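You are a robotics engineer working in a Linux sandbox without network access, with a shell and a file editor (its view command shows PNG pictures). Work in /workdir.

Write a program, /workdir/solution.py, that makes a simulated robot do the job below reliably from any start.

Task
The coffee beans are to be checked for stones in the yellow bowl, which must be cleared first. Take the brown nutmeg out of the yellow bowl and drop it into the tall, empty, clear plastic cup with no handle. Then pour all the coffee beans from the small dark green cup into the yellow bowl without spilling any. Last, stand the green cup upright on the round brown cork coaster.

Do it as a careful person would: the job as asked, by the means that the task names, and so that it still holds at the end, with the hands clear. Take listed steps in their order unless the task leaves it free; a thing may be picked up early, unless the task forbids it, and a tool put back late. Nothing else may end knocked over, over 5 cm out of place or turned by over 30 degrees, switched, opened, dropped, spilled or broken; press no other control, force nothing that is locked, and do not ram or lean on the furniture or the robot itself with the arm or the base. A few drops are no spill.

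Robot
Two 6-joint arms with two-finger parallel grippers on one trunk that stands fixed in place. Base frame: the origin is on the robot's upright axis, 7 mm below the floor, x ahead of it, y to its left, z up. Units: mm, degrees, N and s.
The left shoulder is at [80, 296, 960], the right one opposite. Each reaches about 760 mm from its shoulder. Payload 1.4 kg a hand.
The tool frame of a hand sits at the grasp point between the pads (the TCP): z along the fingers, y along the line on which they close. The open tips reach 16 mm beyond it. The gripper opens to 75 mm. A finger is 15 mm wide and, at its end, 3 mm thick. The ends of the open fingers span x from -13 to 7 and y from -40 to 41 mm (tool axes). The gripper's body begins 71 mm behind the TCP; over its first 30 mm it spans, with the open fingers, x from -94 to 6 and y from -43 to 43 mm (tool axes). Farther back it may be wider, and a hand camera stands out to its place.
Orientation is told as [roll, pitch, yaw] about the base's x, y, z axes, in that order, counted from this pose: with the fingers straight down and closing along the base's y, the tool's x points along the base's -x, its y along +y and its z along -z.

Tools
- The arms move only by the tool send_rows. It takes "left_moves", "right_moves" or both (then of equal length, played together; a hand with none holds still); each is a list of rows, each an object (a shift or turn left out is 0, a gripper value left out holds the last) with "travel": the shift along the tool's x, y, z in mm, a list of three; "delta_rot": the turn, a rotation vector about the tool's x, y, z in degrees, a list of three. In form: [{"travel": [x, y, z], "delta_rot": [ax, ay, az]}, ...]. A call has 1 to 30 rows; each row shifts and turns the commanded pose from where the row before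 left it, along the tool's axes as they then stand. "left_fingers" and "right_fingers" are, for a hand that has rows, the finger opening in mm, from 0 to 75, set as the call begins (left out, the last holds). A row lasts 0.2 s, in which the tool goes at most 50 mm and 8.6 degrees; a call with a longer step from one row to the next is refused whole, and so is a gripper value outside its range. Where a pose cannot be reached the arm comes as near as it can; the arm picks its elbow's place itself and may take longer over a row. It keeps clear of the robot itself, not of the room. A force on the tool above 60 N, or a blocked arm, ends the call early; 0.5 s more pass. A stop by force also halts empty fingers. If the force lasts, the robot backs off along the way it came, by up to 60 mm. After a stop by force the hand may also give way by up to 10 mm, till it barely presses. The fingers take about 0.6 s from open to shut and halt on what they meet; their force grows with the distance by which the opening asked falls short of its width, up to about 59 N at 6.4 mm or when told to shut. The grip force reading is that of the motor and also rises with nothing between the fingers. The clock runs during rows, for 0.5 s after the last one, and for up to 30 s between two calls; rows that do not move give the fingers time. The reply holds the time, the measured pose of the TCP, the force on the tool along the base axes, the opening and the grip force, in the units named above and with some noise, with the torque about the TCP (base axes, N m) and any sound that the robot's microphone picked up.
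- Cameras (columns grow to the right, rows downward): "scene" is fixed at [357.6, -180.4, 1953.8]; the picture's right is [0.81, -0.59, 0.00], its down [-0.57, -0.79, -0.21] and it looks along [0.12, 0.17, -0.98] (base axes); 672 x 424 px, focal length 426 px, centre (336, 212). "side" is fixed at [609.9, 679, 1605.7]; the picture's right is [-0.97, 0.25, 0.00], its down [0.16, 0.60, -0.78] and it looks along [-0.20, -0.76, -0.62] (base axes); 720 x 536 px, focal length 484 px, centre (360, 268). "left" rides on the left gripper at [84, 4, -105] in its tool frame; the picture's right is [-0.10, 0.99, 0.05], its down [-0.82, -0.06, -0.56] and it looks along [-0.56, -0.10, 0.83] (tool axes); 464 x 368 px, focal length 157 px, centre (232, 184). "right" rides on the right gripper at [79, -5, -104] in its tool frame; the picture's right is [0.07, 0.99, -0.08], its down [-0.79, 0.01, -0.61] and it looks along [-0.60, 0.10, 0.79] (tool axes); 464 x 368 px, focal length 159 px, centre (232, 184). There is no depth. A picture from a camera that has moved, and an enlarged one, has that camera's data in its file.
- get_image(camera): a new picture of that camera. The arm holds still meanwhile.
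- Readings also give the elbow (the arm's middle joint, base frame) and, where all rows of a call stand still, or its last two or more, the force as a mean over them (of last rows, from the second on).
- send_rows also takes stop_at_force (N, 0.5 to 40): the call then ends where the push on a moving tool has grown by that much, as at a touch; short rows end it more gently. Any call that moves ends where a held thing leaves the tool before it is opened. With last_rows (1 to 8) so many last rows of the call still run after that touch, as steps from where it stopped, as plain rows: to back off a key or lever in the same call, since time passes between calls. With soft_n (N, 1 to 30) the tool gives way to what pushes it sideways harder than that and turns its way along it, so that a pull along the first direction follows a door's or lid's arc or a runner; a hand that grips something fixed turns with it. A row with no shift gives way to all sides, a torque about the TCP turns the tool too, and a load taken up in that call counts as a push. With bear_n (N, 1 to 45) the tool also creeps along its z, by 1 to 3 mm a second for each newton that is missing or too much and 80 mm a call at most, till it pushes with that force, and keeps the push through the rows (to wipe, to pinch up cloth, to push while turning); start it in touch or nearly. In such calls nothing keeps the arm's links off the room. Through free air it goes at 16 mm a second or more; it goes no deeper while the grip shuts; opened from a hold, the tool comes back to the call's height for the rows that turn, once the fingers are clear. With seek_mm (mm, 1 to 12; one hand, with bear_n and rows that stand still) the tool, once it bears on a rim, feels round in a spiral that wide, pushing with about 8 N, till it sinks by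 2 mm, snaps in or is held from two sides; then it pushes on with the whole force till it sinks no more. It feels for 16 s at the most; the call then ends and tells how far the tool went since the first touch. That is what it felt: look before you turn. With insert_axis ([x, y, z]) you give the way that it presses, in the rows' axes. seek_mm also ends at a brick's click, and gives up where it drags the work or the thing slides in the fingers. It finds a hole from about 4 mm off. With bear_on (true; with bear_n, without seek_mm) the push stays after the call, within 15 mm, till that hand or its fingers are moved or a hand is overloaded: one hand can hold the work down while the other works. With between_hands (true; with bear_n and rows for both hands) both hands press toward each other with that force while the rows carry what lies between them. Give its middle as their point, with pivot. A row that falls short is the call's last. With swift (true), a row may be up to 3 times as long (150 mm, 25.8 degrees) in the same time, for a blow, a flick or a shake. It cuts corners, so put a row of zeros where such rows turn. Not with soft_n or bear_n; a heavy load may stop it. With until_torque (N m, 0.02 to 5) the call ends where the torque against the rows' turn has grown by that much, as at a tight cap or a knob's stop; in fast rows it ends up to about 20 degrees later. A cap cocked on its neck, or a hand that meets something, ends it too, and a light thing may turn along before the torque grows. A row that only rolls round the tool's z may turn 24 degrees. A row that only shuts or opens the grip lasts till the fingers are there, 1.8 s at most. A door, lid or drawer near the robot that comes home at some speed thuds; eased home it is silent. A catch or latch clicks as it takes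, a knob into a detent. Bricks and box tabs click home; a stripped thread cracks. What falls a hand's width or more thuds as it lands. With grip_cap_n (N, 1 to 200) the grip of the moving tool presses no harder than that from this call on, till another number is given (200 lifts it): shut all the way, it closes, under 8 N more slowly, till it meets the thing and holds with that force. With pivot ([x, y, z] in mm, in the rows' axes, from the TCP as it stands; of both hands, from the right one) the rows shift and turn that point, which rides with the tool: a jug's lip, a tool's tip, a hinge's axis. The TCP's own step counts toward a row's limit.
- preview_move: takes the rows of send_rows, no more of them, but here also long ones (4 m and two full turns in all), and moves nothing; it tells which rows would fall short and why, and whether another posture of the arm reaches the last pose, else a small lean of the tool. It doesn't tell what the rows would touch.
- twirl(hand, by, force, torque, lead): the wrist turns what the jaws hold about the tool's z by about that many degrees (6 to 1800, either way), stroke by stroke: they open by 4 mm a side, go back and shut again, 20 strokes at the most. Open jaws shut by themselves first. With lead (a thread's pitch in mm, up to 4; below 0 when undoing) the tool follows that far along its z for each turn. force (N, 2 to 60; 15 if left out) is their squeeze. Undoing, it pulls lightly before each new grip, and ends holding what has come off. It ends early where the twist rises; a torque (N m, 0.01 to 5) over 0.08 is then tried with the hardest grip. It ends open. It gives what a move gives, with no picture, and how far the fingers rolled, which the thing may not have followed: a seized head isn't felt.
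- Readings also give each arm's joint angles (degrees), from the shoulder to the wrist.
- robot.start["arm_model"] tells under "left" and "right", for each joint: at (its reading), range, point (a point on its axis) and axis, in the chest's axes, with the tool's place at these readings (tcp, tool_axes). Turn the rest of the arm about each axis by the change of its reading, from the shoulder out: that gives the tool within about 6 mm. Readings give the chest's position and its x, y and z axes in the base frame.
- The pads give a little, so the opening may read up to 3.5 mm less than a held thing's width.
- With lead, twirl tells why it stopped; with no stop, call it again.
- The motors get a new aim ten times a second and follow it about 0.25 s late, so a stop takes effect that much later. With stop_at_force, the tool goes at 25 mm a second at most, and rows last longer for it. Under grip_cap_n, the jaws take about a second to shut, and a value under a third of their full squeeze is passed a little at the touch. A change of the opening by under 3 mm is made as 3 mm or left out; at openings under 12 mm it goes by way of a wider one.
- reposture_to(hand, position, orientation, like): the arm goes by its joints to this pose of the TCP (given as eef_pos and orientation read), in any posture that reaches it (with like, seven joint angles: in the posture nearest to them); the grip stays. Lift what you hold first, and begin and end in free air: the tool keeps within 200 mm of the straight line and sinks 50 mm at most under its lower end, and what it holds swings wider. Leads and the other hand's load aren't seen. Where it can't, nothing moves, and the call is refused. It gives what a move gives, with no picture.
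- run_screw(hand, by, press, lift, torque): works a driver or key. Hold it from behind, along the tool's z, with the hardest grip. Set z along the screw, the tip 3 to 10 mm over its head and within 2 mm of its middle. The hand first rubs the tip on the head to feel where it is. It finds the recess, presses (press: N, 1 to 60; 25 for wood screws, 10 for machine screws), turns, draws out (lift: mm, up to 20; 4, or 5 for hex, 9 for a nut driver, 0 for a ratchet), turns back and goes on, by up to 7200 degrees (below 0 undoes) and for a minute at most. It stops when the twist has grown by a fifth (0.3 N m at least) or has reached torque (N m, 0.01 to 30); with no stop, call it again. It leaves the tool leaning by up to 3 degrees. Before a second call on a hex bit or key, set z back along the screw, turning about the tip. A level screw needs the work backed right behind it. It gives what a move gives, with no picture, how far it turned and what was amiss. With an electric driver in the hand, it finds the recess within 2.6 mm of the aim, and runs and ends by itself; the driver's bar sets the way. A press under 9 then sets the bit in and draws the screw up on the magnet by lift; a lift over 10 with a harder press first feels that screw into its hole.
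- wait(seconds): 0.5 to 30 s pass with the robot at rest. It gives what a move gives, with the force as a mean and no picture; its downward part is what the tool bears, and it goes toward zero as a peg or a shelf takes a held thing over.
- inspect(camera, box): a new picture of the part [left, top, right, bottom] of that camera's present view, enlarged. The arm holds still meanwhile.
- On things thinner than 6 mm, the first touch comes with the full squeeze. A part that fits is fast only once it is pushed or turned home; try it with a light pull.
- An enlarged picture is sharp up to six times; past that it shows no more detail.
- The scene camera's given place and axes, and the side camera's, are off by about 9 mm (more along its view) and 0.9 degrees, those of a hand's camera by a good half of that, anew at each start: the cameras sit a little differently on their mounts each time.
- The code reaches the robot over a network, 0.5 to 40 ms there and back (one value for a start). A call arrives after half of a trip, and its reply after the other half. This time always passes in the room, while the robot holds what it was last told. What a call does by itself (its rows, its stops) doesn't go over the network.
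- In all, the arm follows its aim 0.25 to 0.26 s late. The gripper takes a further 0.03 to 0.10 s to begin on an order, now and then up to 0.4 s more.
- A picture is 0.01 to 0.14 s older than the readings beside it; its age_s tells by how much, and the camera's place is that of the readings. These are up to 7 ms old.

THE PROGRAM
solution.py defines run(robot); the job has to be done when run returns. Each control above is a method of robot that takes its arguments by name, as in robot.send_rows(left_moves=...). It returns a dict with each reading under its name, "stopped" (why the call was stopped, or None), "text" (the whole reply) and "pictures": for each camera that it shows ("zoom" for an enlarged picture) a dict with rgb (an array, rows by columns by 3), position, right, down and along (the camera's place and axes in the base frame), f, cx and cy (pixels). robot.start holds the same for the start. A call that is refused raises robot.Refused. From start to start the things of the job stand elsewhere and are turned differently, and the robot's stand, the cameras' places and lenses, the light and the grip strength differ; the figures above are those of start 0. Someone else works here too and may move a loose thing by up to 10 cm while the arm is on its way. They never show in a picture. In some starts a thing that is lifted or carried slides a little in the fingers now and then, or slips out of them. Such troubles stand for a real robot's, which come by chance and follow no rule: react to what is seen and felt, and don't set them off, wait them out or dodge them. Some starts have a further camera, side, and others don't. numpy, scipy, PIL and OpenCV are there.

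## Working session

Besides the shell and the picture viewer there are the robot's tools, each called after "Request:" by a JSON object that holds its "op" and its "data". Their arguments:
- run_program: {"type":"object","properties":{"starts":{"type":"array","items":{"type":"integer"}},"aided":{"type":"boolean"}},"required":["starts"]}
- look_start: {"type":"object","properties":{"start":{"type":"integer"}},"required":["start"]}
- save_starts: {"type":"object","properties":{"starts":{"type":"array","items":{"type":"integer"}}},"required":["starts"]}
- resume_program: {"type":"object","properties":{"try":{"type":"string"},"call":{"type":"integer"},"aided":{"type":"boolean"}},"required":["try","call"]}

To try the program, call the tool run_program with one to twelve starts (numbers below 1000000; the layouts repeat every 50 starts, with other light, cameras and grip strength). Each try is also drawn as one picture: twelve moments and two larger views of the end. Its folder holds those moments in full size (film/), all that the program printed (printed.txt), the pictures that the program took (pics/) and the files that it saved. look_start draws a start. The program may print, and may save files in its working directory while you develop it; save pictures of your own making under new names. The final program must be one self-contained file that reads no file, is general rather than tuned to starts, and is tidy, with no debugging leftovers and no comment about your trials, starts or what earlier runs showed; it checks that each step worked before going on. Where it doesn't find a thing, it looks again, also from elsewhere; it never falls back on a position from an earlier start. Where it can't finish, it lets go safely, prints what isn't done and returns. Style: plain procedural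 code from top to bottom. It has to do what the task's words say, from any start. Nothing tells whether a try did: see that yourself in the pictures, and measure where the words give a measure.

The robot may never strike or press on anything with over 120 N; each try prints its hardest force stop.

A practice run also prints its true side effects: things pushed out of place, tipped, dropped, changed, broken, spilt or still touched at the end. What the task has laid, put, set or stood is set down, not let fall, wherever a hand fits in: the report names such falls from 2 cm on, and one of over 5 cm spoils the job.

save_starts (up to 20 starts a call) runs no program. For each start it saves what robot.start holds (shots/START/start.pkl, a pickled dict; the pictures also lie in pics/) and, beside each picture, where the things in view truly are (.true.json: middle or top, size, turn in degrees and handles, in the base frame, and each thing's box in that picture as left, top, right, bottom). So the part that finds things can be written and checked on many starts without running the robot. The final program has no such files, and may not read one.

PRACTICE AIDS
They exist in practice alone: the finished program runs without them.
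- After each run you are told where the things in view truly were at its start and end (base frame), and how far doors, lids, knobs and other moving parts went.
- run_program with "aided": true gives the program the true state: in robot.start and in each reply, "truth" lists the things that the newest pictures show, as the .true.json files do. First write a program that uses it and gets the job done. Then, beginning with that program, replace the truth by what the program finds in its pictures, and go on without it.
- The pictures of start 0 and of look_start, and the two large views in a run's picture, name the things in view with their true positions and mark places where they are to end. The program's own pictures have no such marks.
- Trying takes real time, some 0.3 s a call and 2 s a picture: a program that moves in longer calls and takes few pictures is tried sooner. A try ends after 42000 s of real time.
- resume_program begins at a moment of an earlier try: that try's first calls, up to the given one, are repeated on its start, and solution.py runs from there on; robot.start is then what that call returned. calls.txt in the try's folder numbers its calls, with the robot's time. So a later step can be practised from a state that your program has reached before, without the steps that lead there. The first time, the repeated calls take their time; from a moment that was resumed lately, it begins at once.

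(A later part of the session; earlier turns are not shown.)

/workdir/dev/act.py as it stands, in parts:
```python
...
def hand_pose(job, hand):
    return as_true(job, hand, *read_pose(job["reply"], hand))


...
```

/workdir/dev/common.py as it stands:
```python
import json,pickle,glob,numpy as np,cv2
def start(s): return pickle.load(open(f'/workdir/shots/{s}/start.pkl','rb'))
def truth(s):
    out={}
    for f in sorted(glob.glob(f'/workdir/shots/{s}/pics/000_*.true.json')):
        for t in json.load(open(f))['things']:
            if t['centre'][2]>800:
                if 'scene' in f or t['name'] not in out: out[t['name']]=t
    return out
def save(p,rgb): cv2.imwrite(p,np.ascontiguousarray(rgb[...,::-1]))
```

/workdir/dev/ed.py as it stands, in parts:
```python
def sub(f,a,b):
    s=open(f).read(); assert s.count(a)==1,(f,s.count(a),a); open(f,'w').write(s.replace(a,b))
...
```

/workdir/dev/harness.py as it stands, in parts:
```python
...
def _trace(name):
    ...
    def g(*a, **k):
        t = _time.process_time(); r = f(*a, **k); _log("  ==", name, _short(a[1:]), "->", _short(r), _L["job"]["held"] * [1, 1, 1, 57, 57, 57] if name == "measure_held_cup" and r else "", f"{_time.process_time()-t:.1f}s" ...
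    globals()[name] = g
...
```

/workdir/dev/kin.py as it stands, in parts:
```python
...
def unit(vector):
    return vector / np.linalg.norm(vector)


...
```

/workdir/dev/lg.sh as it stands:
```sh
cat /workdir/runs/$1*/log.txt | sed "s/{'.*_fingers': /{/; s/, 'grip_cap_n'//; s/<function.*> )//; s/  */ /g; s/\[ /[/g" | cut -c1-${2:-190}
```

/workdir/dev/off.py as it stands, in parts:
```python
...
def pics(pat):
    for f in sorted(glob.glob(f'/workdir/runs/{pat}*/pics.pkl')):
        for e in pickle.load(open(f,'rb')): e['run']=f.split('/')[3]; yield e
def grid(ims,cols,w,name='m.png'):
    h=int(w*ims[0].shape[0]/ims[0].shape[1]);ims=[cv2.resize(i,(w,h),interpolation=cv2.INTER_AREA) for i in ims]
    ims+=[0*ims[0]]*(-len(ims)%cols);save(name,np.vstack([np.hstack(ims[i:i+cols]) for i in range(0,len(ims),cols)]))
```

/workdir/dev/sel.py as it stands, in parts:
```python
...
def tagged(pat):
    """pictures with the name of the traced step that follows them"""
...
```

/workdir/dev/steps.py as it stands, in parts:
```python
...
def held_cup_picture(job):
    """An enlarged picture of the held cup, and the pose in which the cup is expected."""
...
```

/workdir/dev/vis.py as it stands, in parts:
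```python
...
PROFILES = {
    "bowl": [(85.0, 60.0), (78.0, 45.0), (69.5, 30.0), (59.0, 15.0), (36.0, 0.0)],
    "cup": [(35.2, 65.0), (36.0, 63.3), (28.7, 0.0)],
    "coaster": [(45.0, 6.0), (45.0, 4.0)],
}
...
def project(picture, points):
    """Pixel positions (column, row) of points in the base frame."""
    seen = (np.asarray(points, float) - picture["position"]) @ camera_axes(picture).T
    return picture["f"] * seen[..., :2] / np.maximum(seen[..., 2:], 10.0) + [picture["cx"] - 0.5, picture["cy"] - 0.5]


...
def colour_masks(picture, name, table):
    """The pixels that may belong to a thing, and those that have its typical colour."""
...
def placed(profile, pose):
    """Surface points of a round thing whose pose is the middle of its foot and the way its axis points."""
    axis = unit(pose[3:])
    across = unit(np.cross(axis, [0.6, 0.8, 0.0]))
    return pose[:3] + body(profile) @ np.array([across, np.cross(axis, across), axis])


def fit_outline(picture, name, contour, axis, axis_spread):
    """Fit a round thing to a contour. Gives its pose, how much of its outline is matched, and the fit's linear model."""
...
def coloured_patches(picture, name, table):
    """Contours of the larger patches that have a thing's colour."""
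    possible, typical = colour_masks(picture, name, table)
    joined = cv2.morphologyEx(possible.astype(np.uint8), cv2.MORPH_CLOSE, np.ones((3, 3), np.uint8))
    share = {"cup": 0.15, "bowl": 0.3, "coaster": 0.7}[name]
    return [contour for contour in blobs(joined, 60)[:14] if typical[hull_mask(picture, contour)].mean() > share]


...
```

```bash
cd /workdir/dev && cat vis.py
```

```text
# ---------------------------------------------------------------- pictures

CIRCLE = np.array([[np.cos(a), np.sin(a), 0.0] for a in np.linspace(0, 2 * np.pi, 48, endpoint=False)])
PROFILES = {
    "bowl": [(85.0, 60.0), (78.0, 45.0), (69.5, 30.0), (59.0, 15.0), (36.0, 0.0)],
    "cup": [(35.2, 65.0), (36.0, 63.3), (28.7, 0.0)],
    "coaster": [(45.0, 6.0), (45.0, 4.0)],
}
SIZE_SPREAD = {"bowl": 0.01, "cup": 0.01, "coaster": 0.06, "shaker": 0.01, "nutmeg": 0.01}
THINGS = tuple(SIZE_SPREAD)
NUTMEG_MIDDLE = 9.0
SHAKER_RINGS = [(44.0, 50.0), (41.0, 3.0)]
SHAKER_TOP = (50.0, 151.0)
BOWL_FLOOR = 4.0
COASTER_TOP = 6.0
MAP_STEP = 8.0
MAP_CELLS = np.stack(np.meshgrid(np.arange(200, 1000, MAP_STEP), np.arange(-760, 760, MAP_STEP), indexing="ij"), -1)


def body(profile):
    """Points on the surface of a round thing, counted from the middle of its foot."""
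    return np.vstack([CIRCLE * radius + UP * height for radius, height in profile])


def camera_axes(picture):
    return np.array([picture["right"], picture["down"], picture["along"]], float)


def project(picture, points):
    """Pixel positions (column, row) of points in the base frame."""
    seen = (np.asarray(points, float) - picture["position"]) @ camera_axes(picture).T
    return picture["f"] * seen[..., :2] / np.maximum(seen[..., 2:], 10.0) + [picture["cx"] - 0.5, picture["cy"] - 0.5]


def rays(picture, pixels):
    flat = (np.asarray(pixels, float) - [picture["cx"] - 0.5, picture["cy"] - 0.5]) / picture["f"]
    return picture["along"] + flat @ camera_axes(picture)[:2]


def on_level(picture, pixels, height):
    """Where the pixels' rays meet a level plane; rays that miss it end far away."""
    way = rays(picture, pixels)
    drop = max(picture["position"][2] - height, 5.0)
    return picture["position"] + way * drop / np.maximum(-way[..., 2:], 1e-4)


def pixel_grid(picture):
    rows, columns = picture["rgb"].shape[:2]
    return np.dstack(np.meshgrid(np.arange(columns), np.arange(rows)))


def in_picture(picture, pixels, border=0):
    rows, columns = picture["rgb"].shape[:2]
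    return ((pixels >= border) & (pixels <= [columns - 1 - border, rows - 1 - border])).all(-1)


def sample(image, pixels):
    """An image's values at pixel positions, 0 outside it."""
    return ndimage.map_coordinates(image, [pixels[..., 1], pixels[..., 0]], order=1)


def in_work_area(points):
    return (points[..., 0] > 280) & (points[..., 0] < 880) & (np.abs(points[..., 1]) < 680)


def true_colours(picture, table):
    """Hue, saturation and brightness after taking out the colour cast and the dimness that the grey counter shows."""
    smooth = cv2.GaussianBlur(picture["rgb"].astype(np.float32), (0, 0), 0.7)
    spots = on_level(picture, pixel_grid(picture), table)
    greys = smooth[in_work_area(spots) & (spots[..., 0] > 380)]
    greys = greys[(greys.max(1) < 245) & (greys.min(1) > 60) & (greys.min(1) > 0.7 * greys.max(1))]
    if len(greys) > 500:
        cast = np.median(greys / greys.mean(1, keepdims=True), 0)
        smooth *= cast.min() / cast * np.clip(165 / np.median(greys), 1, 1.9)
    return cv2.cvtColor(smooth / 255, cv2.COLOR_RGB2HSV)


def colour_masks(picture, name, table):
    """The pixels that may belong to a thing, and those that have its typical colour."""
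    hue, strength, light = np.moveaxis(picture["hsv"], -1, 0)
    if name == "cup":
        green = (hue > 72) & (hue < 175) & (strength > 0.24) & (strength * light > 0.03)
        blue_rim = (hue >= 175) & (hue < 260) & (strength > 0.24) & (light < 0.6)
        way = rays(picture, pixel_grid(picture))
        from_above = -way[..., 2] > 1.2 * np.hypot(way[..., 0], way[..., 1])
        to_green = cv2.distanceTransform(1 - cv2.medianBlur(green.astype(np.uint8), 5), cv2.DIST_L2, 3)
        near = to_green < 50 * picture["f"] / max(picture["position"][2] - table, 100.0)
        beans = (light < 0.2) & from_above & near
        glossy = (hue > 80) & (hue < 160) & (strength > 0.17) & (light < 0.6) & near
        return green | (blue_rim | beans | glossy) & ~picture["hidden"], green
    if name == "coaster":
        tan = (hue > 15) & (hue < 58) & (strength > 0.26) & (light > 0.42)
        return tan, tan & (strength < 0.65)
    yellow = (hue > 15) & (hue < 64) & (strength > 0.36) & (strength * light > 0.2)
    return yellow, yellow & (strength > 0.62)


def blobs(mask, least):
    """Outer contours of a mask's patches, largest first."""
    mask = cv2.medianBlur(mask.astype(np.uint8), 3)
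    contours = cv2.findContours(mask, cv2.RETR_EXTERNAL, cv2.CHAIN_APPROX_NONE)[0]
    return sorted((c[:, 0] for c in contours if cv2.contourArea(c) >= least), key=cv2.contourArea, reverse=True)


def hull_area(pixels):
    return cv2.contourArea(cv2.convexHull(pixels.astype(np.float32)))


def hull_mask(picture, pixels):
    corners = cv2.convexHull(np.clip(np.round(pixels), -9999, 9999).astype(np.int32))
    return cv2.fillConvexPoly(np.zeros(picture["rgb"].shape[:2], np.uint8), corners, 1) > 0


def outside_by(pixels, shape):
    """How far pixels lie outside the convex outline of other pixels."""
    hull = shape[cv2.convexHull(shape.astype(np.float32), returnPoints=False)[:, 0]].astype(float)
    edges = np.roll(hull, -1, 0) - hull
    normals = np.stack([edges[:, 1], -edges[:, 0]], 1) / (np.linalg.norm(edges, axis=1, keepdims=True) + 1e-9)
    return (pixels @ normals.T - (hull * normals).sum(1)).max(1)


def placed(profile, pose):
    """Surface points of a round thing whose pose is the middle of its foot and the way its axis points."""
    axis = unit(pose[3:])
    across = unit(np.cross(axis, [0.6, 0.8, 0.0]))
    return pose[:3] + body(profile) @ np.array([across, np.cross(axis, across), axis])


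def fit_outline(picture, name, contour, axis, axis_spread):
    """Fit a round thing to a contour. Gives its pose, how much of its outline is matched, and the fit's linear model."""
    edge = contour[(outside_by(contour, contour) > -1.2) & in_picture(picture, contour, 2)].astype(float)
    if len(edge) < 12:
        return None
    edge = edge[::max(1, len(edge) // 70)]
    way = rays(picture, (contour.min(0) + contour.max(0)) / 2)
    depth = 400.0
    for _ in range(4):
        pose = np.r_[picture["position"] + way * depth - axis * PROFILES[name][0][1] / 2, axis]
        depth *= np.sqrt(hull_area(project(picture, placed(PROFILES[name], pose))) / hull_area(contour))
    noise = np.hypot(0.5, 0.4 * picture["f"] / max(depth, 50.0))

    def misfit(change):
        return (outside_by(edge, project(picture, placed(PROFILES[name], pose + change))) + 0.5) / noise

    def softened(change, softness):
        gaps = misfit(change)
        return np.r_[gaps / (1 + gaps ** 2 / 2) ** softness * np.sqrt(20 / len(gaps)), change[3:] / axis_spread]

    scale = [1, 1, 1, 0.02, 0.02, 0.02]
    fit = least_squares(softened, np.zeros(6), args=(0.25,), x_scale=scale, max_nfev=25, ftol=1e-3)
    fit = least_squares(softened, fit.x, args=(0.4,), x_scale=scale, max_nfev=15, ftol=1e-3)
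    gaps = misfit(fit.x)
    good = np.abs(gaps) < 2.5
    slopes = np.stack([(misfit(fit.x + step) - gaps) / step.sum() for step in np.diag(scale) * 0.05], 1)
    shape = project(picture, placed(PROFILES[name], pose + fit.x))
    around = contour[np.abs(outside_by(contour, shape) + 0.5) < 3.5 * noise]
    corners = cv2.convexHull(shape.astype(np.float32))[:, 0]
    lengths = np.linalg.norm(np.roll(corners, 1, 0) - corners, axis=1)
    in_view = sample(1 - picture["hidden"].astype(np.float32), (np.roll(corners, 1, 0) + corners) / 2) > 0.5
    length = max(lengths[in_view].sum(), min(0.5 * lengths.sum(), 350))
    areas = [(hull_mask(picture, pixels) & ~picture["hidden"]).sum() + 1 for pixels in (contour, shape)]

    # Shade and blur shift a whole outline at once, so its points do not count as independent.
    weight = np.sqrt(8 / max(good.sum(), 8))
    gaps, slopes = gaps[good] * weight, slopes[good] * weight
    loose = 1.7 if name == "cup" else 1.0
    common = np.c_[slopes * [0.7, 0.7, 0.7, 0.02 * loose, 0.02 * loose, 0.02 * loose], slopes[:, :3] @ way * depth * 0.012 * loose]
    blunt = np.linalg.inv(np.linalg.cholesky(np.eye(len(gaps)) + common @ common.T + (weight * 0.7 / noise) ** 2))
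    return {"pose": pose + fit.x, "eye": picture["position"], "match": 1.1 * len(around) / length,
            "fill": areas[0] / areas[1], "gaps": blunt @ gaps, "slopes": blunt @ slopes}


def coloured_patches(picture, name, table):
    """Contours of the larger patches that have a thing's colour."""
    possible, typical = colour_masks(picture, name, table)
    joined = cv2.morphologyEx(possible.astype(np.uint8), cv2.MORPH_CLOSE, np.ones((3, 3), np.uint8))
    share = {"cup": 0.15, "bowl": 0.3, "coaster": 0.7}[name]
    return [contour for contour in blobs(joined, 60)[:14] if typical[hull_mask(picture, contour)].mean() > share]


def sight_round(picture, name, level, doubt):
    """Find the bowl, the cup or the coaster standing on a level; doubt is the camera's error in mm and radians."""
    best = None
    for contour in coloured_patches(picture, name, level):
        if not in_work_area(on_level(picture, contour, level)).any():
            continue
        fit = fit_outline(picture, name, contour, UP, 0.03)
        if fit is None or not in_work_area(fit["pose"]) or fit["match"] < 0.55 or not 0.7 < fit["fill"] < 1.15:
            continue
        away = fit["pose"][:3] - picture["position"]
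        if name != "cup" and angle_between(away + UP * PROFILES[name][0][1], -UP) > 72:
            continue
        leeway = 8 + doubt[0] + doubt[1] * np.hypot(*away[:2]) + (0.08 + 1.5 * SIZE_SPREAD[name]) * abs(away[2])
        if abs(fit["pose"][2] - level) < leeway and angle_between(fit["pose"][3:], UP) < 15:
            if best is None or fit["match"] > best["match"]:
                best = fit
    return best


def bearing(picture, middle, height, noise, match):
    """A sighting that tells only the line of sight to a point that is some height above a thing's foot."""
    across = np.linalg.svd([middle - picture["position"]])[2][1:] / noise
    return {"pose": np.r_[middle - UP * height, UP], "eye": picture["position"], "match": match,
            "gaps": np.zeros(2), "slopes": np.c_[across, np.zeros((2, 3))]}


def sight_nutmeg(picture, level):
    """Find the nutmeg: a compact, sharply bounded patch of its size that is redder than the bowl and the counter."""
    hue, strength, light = np.moveaxis(picture["hsv"], -1, 0)
    ball = 12.5 * (CIRCLE @ about([1, 0, 0], np.arange(0, 180, 30))).reshape(-1, 3)
    best = None
    for yellowest, palest in [(h, s) for h in range(24, 46, 2) for s in (0.22, 0.38)]:
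        brown = (hue > 3) & (hue < yellowest) & (strength > palest) & (light > 0.1) & ~picture["hidden"]
        brownish = ((hue > 3) & (hue < yellowest + 3) & (strength > 0.7 * palest)).astype(np.float32)
        for contour in blobs(brown, 30)[:25]:
            middle = on_level(picture, (contour.min(0) + contour.max(0)) / 2, level + NUTMEG_MIDDLE)
            size = hull_area(contour) / max(hull_area(project(picture, middle + ball)), 1)
            in_view = in_picture(picture, contour, 3).all() and angle_between(picture["position"] - middle, UP) < 60
            if not in_view or not in_work_area(middle) or not 0.55 < size < 1.7:
                continue
            patch = hull_mask(picture, contour)
            border = sample(brownish, contour.mean(0) + 1.4 * (contour - contour.mean(0))).mean()
            sides = cv2.minAreaRect(contour)[1]
            match = brown[patch].mean() * min(size, 1 / size) ** 0.5 * min(1, 1.5 * min(sides) / max(sides)) * (1 - 0.6 * border)
            if np.percentile((light * strength)[patch], 75) > 0.1 and np.median(hue[patch]) > 12 and match > (best["match"] if best else 0.6):
                best = bearing(picture, middle, NUTMEG_MIDDLE, 2.0, match)
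                best["turn"] = cv2.minAreaRect(on_level(picture, contour, middle[2])[:, :2].astype(np.float32))[2]
    return best


def sight_shaker(picture, level):
    """Find the tall clear cup by the two dark rings round its lower part."""
    grey = cv2.GaussianBlur(picture["rgb"].astype(np.float32).mean(2), (0, 0), 0.6)
    size = 2 * int(6 * picture["f"] / max(picture["position"][2] - level, 150.0)) + 3
    around = cv2.morphologyEx(grey, cv2.MORPH_CLOSE, cv2.getStructuringElement(cv2.MORPH_ELLIPSE, (size, size)))
    plain = cv2.medianBlur(picture["hsv"][..., 1], 5) < 0.3
    lines = np.clip(1 - grey / (around + 1) - 0.03, 0, 0.3) / 0.3 * (around > 70) * plain
    rings = body(SHAKER_RINGS)[::2]
    spots = np.stack(np.meshgrid(np.arange(300, 820, 3.0), np.arange(-670, 670, 3.0), level), -1).reshape(-1, 3)
    spots = spots[in_picture(picture, project(picture, spots)) & ((spots - picture["position"]) @ picture["along"] > 50)]
    best = None
    for first in range(0, len(spots), 8000):
        part = spots[first:first + 8000]
        scores = np.sqrt(sample(lines, project(picture, part[:, None] + rings)).reshape(len(part), 2, -1).mean(2).prod(1))
        if scores.max() > (best["match"] if best else 0.43):
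            best = bearing(picture, part[scores.argmax()] + UP * 26, 26, 3.0, scores.max())
    return best


def sight_under(picture, cup, radius):
    """The middle of a coaster of that radius which shows round a standing cup's foot, or None."""
    hue, strength, light = np.moveaxis(picture["hsv"], -1, 0)
    votes = np.where((hue > 15) & (hue < 58) & (strength > 0.28) & (strength < 0.7) & (light > 0.25), 1, -1).astype(np.float32)
    votes[picture["hidden"] | hull_mask(picture, project(picture, cup + body(np.add(PROFILES["cup"], [2, 0]))))] = 0
    offsets = np.stack(np.meshgrid(np.arange(-120.0, 121), np.arange(-120.0, 121), 0), -1)[:, :, 0]
    away = np.linalg.norm(offsets, axis=-1)
    scores = cv2.filter2D(sample(votes, project(picture, cup + offsets)), -1, np.float32(away < radius)) * (away < 70)
    return cup + offsets.reshape(-1, 3)[scores.argmax()] if scores.max() > 150 else None


def bean_area(picture, pose):
    """How many square mm of the green inside of a cup, seen from above, are covered by something dark brown."""
    per_mm = picture["f"] / np.linalg.norm(pose[:3] - picture["position"])
    red, green, _ = np.moveaxis(cv2.GaussianBlur(picture["rgb"].astype(np.float32), (0, 0), per_mm), -1, 0)
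    inside = hull_mask(picture, project(picture, placed([(27.0, 65.0)], pose)))
    return (inside & (red > green) & (red < np.percentile(green[inside], 70))).sum() / per_mm ** 2


def sight(picture, name, level, doubt):
    if name in PROFILES:
        return sight_round(picture, name, level, doubt)
    return sight_nutmeg(picture, level) if name == "nutmeg" else sight_shaker(picture, level)


# ---------------------------------------------------------------- the estimate of where things and cameras are

SLOTS = {"table": slice(0, 1), "bowl": slice(1, 4), "cup": slice(4, 7), "coaster": slice(7, 10), "shaker": slice(10, 13),
         "nutmeg": slice(13, 16), "scene": slice(16, 22), "side": slice(22, 28), "left": slice(28, 34), "right": slice(34, 40)}


def first_belief(shoulder_height):
    """Mean and covariance of the counter's height, each thing's x, y and size, and each camera's turn and shift."""
    mean, spread = np.zeros(40), np.zeros(40)
    mean[0], spread[0] = shoulder_height - 80, 10
    for name in THINGS:
        mean[SLOTS[name]], spread[SLOTS[name]] = [0, 0, 1], [900, 900, SIZE_SPREAD[name]]
    for camera in ("scene", "side"):
        spread[SLOTS[camera]] = [0.7, 0.7, 0.7, 8, 8, 14]
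    for hand in HANDS:
        spread[SLOTS[hand]] = [3, 3, 3, 8, 8, 8]
    return mean, np.diag(spread ** 2)


def corrected(picture, error, pivot):
    """The picture with its camera turned about the pivot and shifted by the camera's error."""
    twist = turn(error[:3])
    right, down, along = camera_axes(picture) @ twist.T
    position = pivot + twist @ (picture["position"] - pivot) + error[3:]
    return dict(picture, position=position, right=right, down=down, along=along)


def fuse(mean, covariance, camera, pivot, sightings, heights):
    """Update the estimate with one picture's sightings. Gives mean, covariance and how badly they disagreed."""
    before = mean[SLOTS[camera]]
    root = np.linalg.cholesky(covariance)

    def misfit(steps):
        state = mean + root @ steps
        error = state[SLOTS[camera]]
        back = turn(before[:3]) @ turn(error[:3]).T
        parts = [steps]
        for name, fit in sightings.items():
            x, y, size = state[SLOTS[name]]
            foot = back @ (np.array([x, y, state[0] + heights[name]]) - pivot - error[3:]) + pivot + before[3:]
            pose = np.r_[fit["eye"] + (foot - fit["eye"]) / size, back @ UP * np.linalg.norm(fit["pose"][3:])]
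            parts.append(fit["gaps"] + fit["slopes"] @ (pose - fit["pose"]))
        return np.concatenate(parts)

    fit = least_squares(misfit, np.zeros(len(mean)), method="lm", max_nfev=400, ftol=1e-4)
    return mean + root @ fit.x, root @ np.linalg.inv(fit.jac.T @ fit.jac) @ root.T, 2 * fit.cost
```

```bash
cd /workdir/dev && cat > t15.py <<'E'
exec(open('off.py').read())
ns=list(map(int,sys.argv[2:]))
for e in pics(sys.argv[1]):
    if e['n'] not in ns: continue
    job=e['job'];h=job['holder'];job['robot']=None;shoot=lambda *a:e['pic'];p,ex=held_cup_picture(job);tcp,axes=hand_pose(job,h)
    for sp in(.1,.4):
      for c in coloured_patches(p,'cup',ex[2])[:1]:
        f=fit_outline(p,'cup',c,unit(ex[3:]),sp)
        d=f['pose'][:3]+49*unit(f['pose'][3:])-ex[:3]-49*ex[3:]
        print(e['n'],sp,round(f['match'],2),round(f['fill'],2),'tool',axes.T@d,'base',d,'rot',57*axes.T@np.cross(ex[3:],unit(f['pose'][3:])))
E
python3 t15.py 019_start1012 110 113 114 132 133
```

```text
110 0.1 2.16 1.21 tool [-0.2 -0.   0.4] base [ 0.3 -0.3 -0.2] rot [ 0.5 -1.8 -0.4]
110 0.4 2.15 1.21 tool [-0.1 -0.   0.4] base [ 0.3 -0.3 -0.2] rot [ 0.5 -1.9 -0.4]
113 0.1 0.94 0.98 tool [17.3 -1.1 24.5] base [  2.4  -1.5 -29.9] rot [  2.5 -10.2  -2.1]
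113 0.4 0.93 0.98 tool [17.6 -1.  24.5] base [  2.2  -1.5 -30.1] rot [  2.7 -11.   -2.2]
114 0.1 0.83 0.95 tool [17.8 -1.  22.1] base [  0.4  -1.6 -28.4] rot [ 2.8 -9.4 -2.4]
114 0.4 0.82 0.95 tool [18.  -1.1 22.2] base [  0.3  -1.7 -28.5] rot [ 2.9 -9.9 -2.4]
132 0.1 1.06 1.01 tool [18.  -1.1 23.7] base [  1.4  -1.4 -29.7] rot [ 3.4 -2.6 -2.8]
132 0.4 1.08 1.01 tool [18.3 -1.1 24. ] base [  1.3  -1.4 -30.1] rot [ 3.6 -3.2 -3. ]
133 0.1 0.94 0.99 tool [19.1 -1.3 20.6] base [ -1.3  -1.1 -28.1] rot [ 3.1 -2.9 -2.6]
133 0.4 0.94 0.99 tool [19.3 -1.3 20.6] base [ -1.4  -1.1 -28.2] rot [ 3.2 -3.1 -2.7]
```

```bash
cd /workdir/dev && cat sel.py; cat > t16.py <<'E'
exec(open('sel.py').read())
ims=[];n=0
for e in tagged(sys.argv[1]):
    job=e['job'];h=job['holder']
    if not h or e['cam']!=h or e['n']-1 not in e['done'].get('measure_held_cup',[]): continue
    job['robot']=None;shoot=lambda *a:e['pic'];p,ex=held_cup_picture(job);tcp,axes=hand_pose(job,h);n+=1
    f=None
    for c in coloured_patches(p,'cup',ex[2])[:1]:
        f=fit_outline(p,'cup',c,unit(ex[3:]),.1)
    if f:
        d=axes.T@(f['pose'][:3]+49*unit(f['pose'][3:])-ex[:3]-49*ex[3:]);rot=57*axes.T@np.cross(ex[3:],unit(f['pose'][3:]))
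    if not f or np.linalg.norm(d)>6 or np.linalg.norm(rot)>8 or f['match']<.8:
        print(len(ims),e['run'],e['n'],'reach' if job['held'][3]<0 else 'pour',*((round(f['match'],2),round(f['fill'],2),d,rot) if f else ()))
        im=p['rgb'].copy();im[p['hidden']]//=2
        if f:
            cv2.polylines(im,[c],True,(255,0,0));cv2.polylines(im,[cv2.convexHull(project(p,placed(PROFILES['cup'],f['pose'])).astype(np.int32))],True,(255,255,0))
        cv2.putText(im,str(len(ims)),(3,28),0,1,(255,0,0),2);ims.append(im)
print(n);grid(ims[:30],6,260)
E
python3 t16.py '01[6-9]'
```

```text
exec(open('off.py').read())
import re
def tagged(pat):
    """pictures with the name of the traced step that follows them"""
    for d in sorted(glob.glob(f'/workdir/runs/{pat}*')):
        L=open(d+'/log.txt').read().split('\n');done={};n=0
        for l in L:
            m=re.match(r'#(\d+)',l)
            if m: n=int(m[1])
            elif '==' in l: done.setdefault(l.split()[1],[]).append(n)
        for e in pics(d.split('/')[-1]): e['done']=done; yield e
0 017_start203 101 pour 1.27 1.02 [-3.   1.9  2.5] [-13.3  -2.7 -13.1]
1 017_start203 112 pour 1.09 1.0 [-3.6  1.8  3.7] [-6.6  2.8 -6.5]
2 017_start203 119 pour 1.23 1.01 [-1.3  0.2 -0.1] [-13.2   2.4 -13. ]
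3 017_start211 129 pour 0.48 0.88 [ 19.7  13.8 -20.4] [ 0.6 -2.3  0.6]
4 017_start222 94 pour 1.14 1.01 [-3.7 -1.3  5.5] [-4.   5.3 -3.9]
5 017_start222 105 pour 1.21 1.01 [-2.9 -2.   4.4] [11.4 -1.3 11.1]
6 017_start222 110 pour 0.77 1.01 [  3.5  -0.3 -11.8] [-14.7  -2.  -14.4]
7 017_start236 57 reach 1.54 1.0 [-6.5 -0.3 -2.5] [-0.1 -2.9  0.1]
8 017_start236 61 reach 1.02 0.96 [-6.6 -0.4 -1.6] [ 0.1 -0.8 -0.2]
9 017_start236 72 reach 1.07 0.97 [-6.5 -0.  -1.6] [ 0.  -1.9 -0. ]
10 017_start236 77 reach 1.45 0.99 [-6.1  0.9 -2.2] [ 0.1 -2.2 -0.3]
11 017_start240 108 pour 0.58 1.0 [ 16.9   7.1 -24.2] [ -5.5 -21.2  -5.4]
12 017_start240 134 reach 0.79 1.0 [-1.9 -0.8 -0.2] [ 0.1 -1.9 -0.2]
13 017_start245 104 pour 0.93 1.01 [  3.7   1.5 -10.1] [-10.    7.2  -9.8]
14 017_start247 57 pour 1.03 1.0 [ 3.8 -0.9 -4.8] [-0.8  2.5 -0.8]
15 017_start247 61 pour 0.94 0.98 [ 3.3 -0.4 -4.1] [ 4.5 -6.3  4.3]
16 017_start247 72 pour 0.31 0.86 [ 30.1  -9.9 -28.3] [ 4.5 -6.2  4.3]
17 017_start247 77 pour 0.97 1.05 [ 13.4  -0.5 -17.9] [-7.9 -1.  -7.6]
18 017_start249 82 reach 0.68 0.98 [-2.   0.7 -1.4] [ 0.3 -2.2 -0.5]
19 017_start249 132 pour 0.37 0.71 [ 30.1  16.6 -22.9] [ -9.1 -10.8  -8.9]
20 017_start249 137 pour 0.4 0.95 [ 25.8  12.9 -15.9] [-1.5  0.6 -1.5]
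21 018_start305 103 pour 1.03 1.0 [ 4.9  0.1 -7.1] [-4.5  5.8 -4.4]
22 019_start1012 64 pour 1.07 1.0 [-1.7  0.4 -0.6] [2.6 7.3 2.5]
23 019_start1012 84 pour 0.72 0.93 [ 18.7  10.3 -24.1] [ -4.4 -21.2  -3.9]
24 019_start1012 114 reach 0.83 0.95 [17.8 -1.  22.1] [ 2.8 -9.4 -2.4]
25 019_start1012 133 reach 0.94 0.99 [19.1 -1.3 20.6] [ 3.1 -2.9 -2.6]
26 019_start1016 60 pour 1.11 0.99 [-2.3 -0.7  1.9] [-5.4  5.6 -5.2]
74
```

View /workdir/dev/m.png

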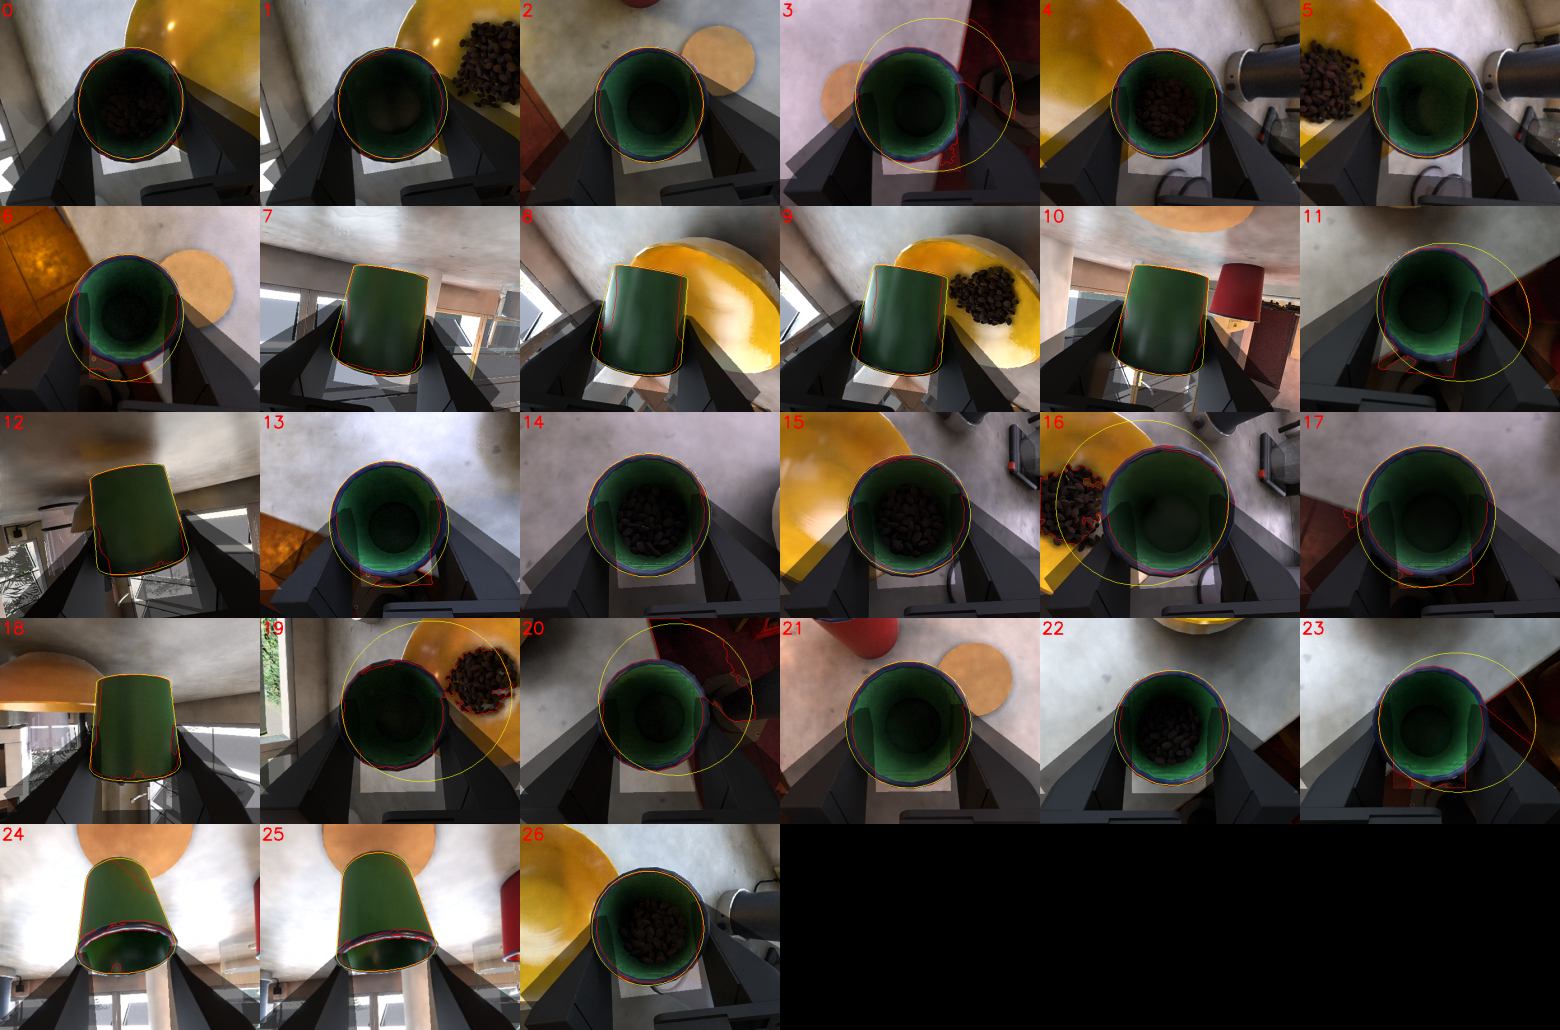

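```bash
cd /workdir/dev && cat ed.py && python3 - <<'E'
from ed import *
sub('vis.py','''def colour_masks(picture, name, table):
    """The pixels that may belong to a thing, and those that have its typical colour."""''','''def colour_masks(picture, name, reach):
    """The pixels that may belong to a thing, and those of its typical colour; dull ones count within a reach of these."""''')
sub('vis.py','''        to_green = cv2.distanceTransform(1 - cv2.medianBlur(green.astype(np.uint8), 5), cv2.DIST_L2, 3)
        near = to_green < 50 * picture["f"] / max(picture["position"][2] - table, 100.0)
''','''        near = cv2.distanceTransform(1 - cv2.medianBlur(green.astype(np.uint8), 5), cv2.DIST_L2, 3) < reach
''')
sub('vis.py','''def coloured_patches(picture, name, table):''','''def coloured_patches(picture, name, reach):''')
sub('vis.py','''colour_masks(picture, name, table)''','''colour_masks(picture, name, reach)''')
sub('vis.py','''coloured_patches(picture, name, level):''','''coloured_patches(picture, name, 50 * picture["f"] / max(picture["position"][2] - level, 100.0)):''')
E
sed -i "s/coloured_patches(p,'cup',ex\[2\])/coloured_patches(p,'cup',float(sys.argv[2])*p['f'])/; s/49\*/65*/g; s/ or np.linalg.norm(rot)>8//" t16.py; python3 t16.py '01[6-9]' 0.02;  python3 t16.py '01[6-9]' 0.035
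```

```text
def sub(f,a,b):
    s=open(f).read(); assert s.count(a)==1,(f,s.count(a),a); open(f,'w').write(s.replace(a,b))
def cut(f,a,b,new):
    s=open(f).read(); i=s.index(a); j=s.index(b,i) if b else len(s); open(f,'w').write(s[:i]+new+s[j:])
0 017_start203 101 pour 1.38 1.01 [-4.3 -3.7  3.8] [-13.4   1.5 -13.2]
1 017_start203 112 pour 1.32 1.01 [-3.8 -4.   3.8] [-13.5  -0.2 -13.3]
2 017_start222 94 pour 1.18 1.0 [-5.  -3.4  4.2] [-7.4  8.  -7.2]
3 017_start222 105 pour 1.21 1.01 [-3.1  2.5  5.1] [11.4 -1.3 11.1]
4 017_start236 57 reach 1.54 1.0 [-6.1 -0.3 -3.2] [-0.1 -2.9  0.1]
5 017_start236 61 reach 1.02 0.96 [-6.5 -0.4 -1.7] [ 0.  -0.9 -0.1]
6 017_start236 72 reach 1.07 0.97 [-6.3  0.  -2.1] [ 0.  -1.9 -0. ]
7 017_start236 77 reach 1.46 0.99 [-5.9  0.9 -2.9] [ 0.1 -2.4 -0.1]
8 017_start240 134 reach 0.79 1.0 [-2.1 -0.9  3. ] [ 0.1  0.4 -0.2]
9 017_start247 72 pour 0.85 0.99 [12.4  1.3 -8.7] [ 5.2 -6.5  5. ]
10 017_start247 77 pour 0.99 1.0 [ 11.    0.1 -10.2] [ 1.2 -0.2  1.1]
11 017_start249 82 reach 0.68 0.98 [-1.7  0.8 -1.9] [ 0.3 -2.2 -0.5]
12 018_start305 103 pour 1.03 1.0 [ 3.4 -1.4 -7.7] [-3.6  6.  -3.6]
13 019_start1012 114 reach 0.8 0.95 [20.1 -0.1 20.5] [ 2.7 -9.6 -2.3]
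14 019_start1012 133 reach 0.89 0.98 [21.1 -0.8 19.4] [ 2.7 -4.5 -2.2]
15 019_start1016 60 pour 1.23 1.03 [-4.9 -2.3  4.4] [-4.4  6.  -4.2]
74
0 017_start222 94 pour 1.14 1.01 [-4.8 -2.8  4.6] [-4.   5.3 -3.9]
1 017_start222 105 pour 1.21 1.01 [-3.1  2.5  5.1] [11.4 -1.3 11.1]
2 017_start236 57 reach 1.54 1.0 [-6.1 -0.3 -3.2] [-0.1 -2.9  0.1]
3 017_start236 61 reach 1.02 0.96 [-6.5 -0.3 -1.8] [ 0.1 -0.8 -0.2]
4 017_start236 72 reach 1.07 0.97 [-6.3  0.  -2.1] [ 0.  -1.9 -0. ]
5 017_start236 77 reach 1.45 0.99 [-5.8  1.  -2.7] [ 0.1 -2.2 -0.3]
6 017_start247 57 pour 1.03 1.0 [ 3.3 -1.2 -5.3] [-0.8  2.5 -0.7]
7 017_start247 72 pour 0.87 0.99 [11.7  0.5 -8. ] [ 3.6 -4.9  3.5]
8 017_start247 77 pour 1.0 1.0 [ 11.   -0.2 -10.2] [0.4 0.1 0.4]
9 017_start249 82 reach 0.68 0.98 [-1.7  0.8 -1.9] [ 0.3 -2.2 -0.5]
10 018_start305 103 pour 1.03 1.0 [ 3.6 -1.6 -8.1] [-4.5  5.8 -4.4]
11 019_start1012 114 reach 0.82 0.95 [20.   0.  20.6] [ 2.8 -9.4 -2.4]
12 019_start1012 133 reach 0.94 0.99 [19.8 -0.1 20.1] [ 3.1 -2.9 -2.6]
74
```

```bash
cd /workdir/dev && sh lg.sh 017_start247 200 | grep -v LOOK | grep -E "^#(5[4-9]|[678][0-9]) |measure" | sed 's/ q \[[^]]*\]//' | cut -c1-130
```

```text
#54 l t58 n1 [518 -9 934] e [-1 -1 4] F 5 w 75.0 
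#55 l t60 n5 [518 -10 934] e [-1 -1 4] F 2 w 65.3 0 
#56 l t61 n3 [516 -9 955] e [-2 0 -6] F 2 w 64.2 cuperr[-3 -2 4] tilt 3/1
 == measure_held_cup () -> True 0.1s
#58 l t66 n18 [559 -189 996] e [-3 1 -4] F 7 w 64.2 cuperr[-7 4 7] tilt 44/44
 == measure_held_cup () -> True 0.0s
#62 l t68 n1 [562 -192 996] e [-4 -1 -4] F 7 w 64.2 cuperr[-2 4 2] tilt 45/44
#63 l t70 n6 [566 -195 979] e [-3 0 -23] F 17 w 64.2 cuperr[-3 8 1] tilt 59/58
#64 l t72 n6 [573 -195 993] e [-1 2 -24] F 9 w 64.2 cuperr[-2 10 1] tilt 74/73 lip[-14 8 83]
#65 l t74 n10 [573 -192 999] e [-3 1 -12] F 9 w 64.2 cuperr[-1 10 2] tilt 85/84 lip[-12 6 85]
#66 l t77 n10 [578 -187 990] e [-4 1 -7] F 5 w 64.2 cuperr[-2 10 2] tilt 96/94 lip[-14 5 73]
#67 l t79 n10 [589 -185 976] e [-3 1 -9] F 2 w 64.2 cuperr[-2 10 0] tilt 106/103 lip[-6 1 55]
#68 l t82 n10 [591 -179 960] e [-2 1 -24] F 9 w 64.2 cuperr[-2 10 0] tilt 115/113 lip[-4 0 38]
#69 l t84 n10 [589 -173 983] e [-1 -1 -23] F 11 w 64.2 cuperr[-4 11 -2] tilt 125/123 lip[-6 0 59]
#70 l t87 n10 [585 -162 998] e [1 -2 -23] F 7 w 64.2 cuperr[-5 11 -2] tilt 135/133 lip[-8 5 75]
#71 l t92 n22 [564 -190 1007] e [-1 1 -3] F 4 w 62.1 cuperr[4 15 6] tilt 46/45
 == measure_held_cup () -> True 0.0s
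#74 l t100 n21 [398 15 972] e [-2 -2 2] F 4 w 62.1 cuperr[-1 -1 9] tilt 4/0
 == measure_held_cup () -> True 0.0s
#78 l t102 n5 [467 -44 948] e [-3 -1 -1] F 1 w 62.1 cuperr[2 -2 7] tilt 2/1
#79 l t104 n6 [468 -44 924] e [-2 -2 -2] F 6 w 62.1 cuperr[2 -2 6] tilt 2/1
#80 l t104 n2 [469 -45 923] e [-2 -2 1] F 1 w 62.1 cuperr[2 -2 6] tilt 2/1
#81 l t106 n3 [469 -45 923] e [-1 -2 1] F 1 w 75.0 75 cuperr[1 -2 5] tilt 0/1
#82 l t108 n7 [440 -57 959] e [1 2 -6] F 3 w 75.0 
#83 l t109 n4 [416 -44 1005] e [2 0 -7] F 8 w 75.0 
#85 l t116 n30 [297 255 1090] e [2 -1 -1] F 0 w 75.0 
#86 l t118 n8 [270 300 1100] e [0 0 0] F 4 w 75.0 
#89 l t120 n2 [270 300 1100] e [0 0 0] F 3 w 75.0 75 
 == measure_held_cup () -> True 0.0s
 == measure_held_cup () -> True 0.0s
```

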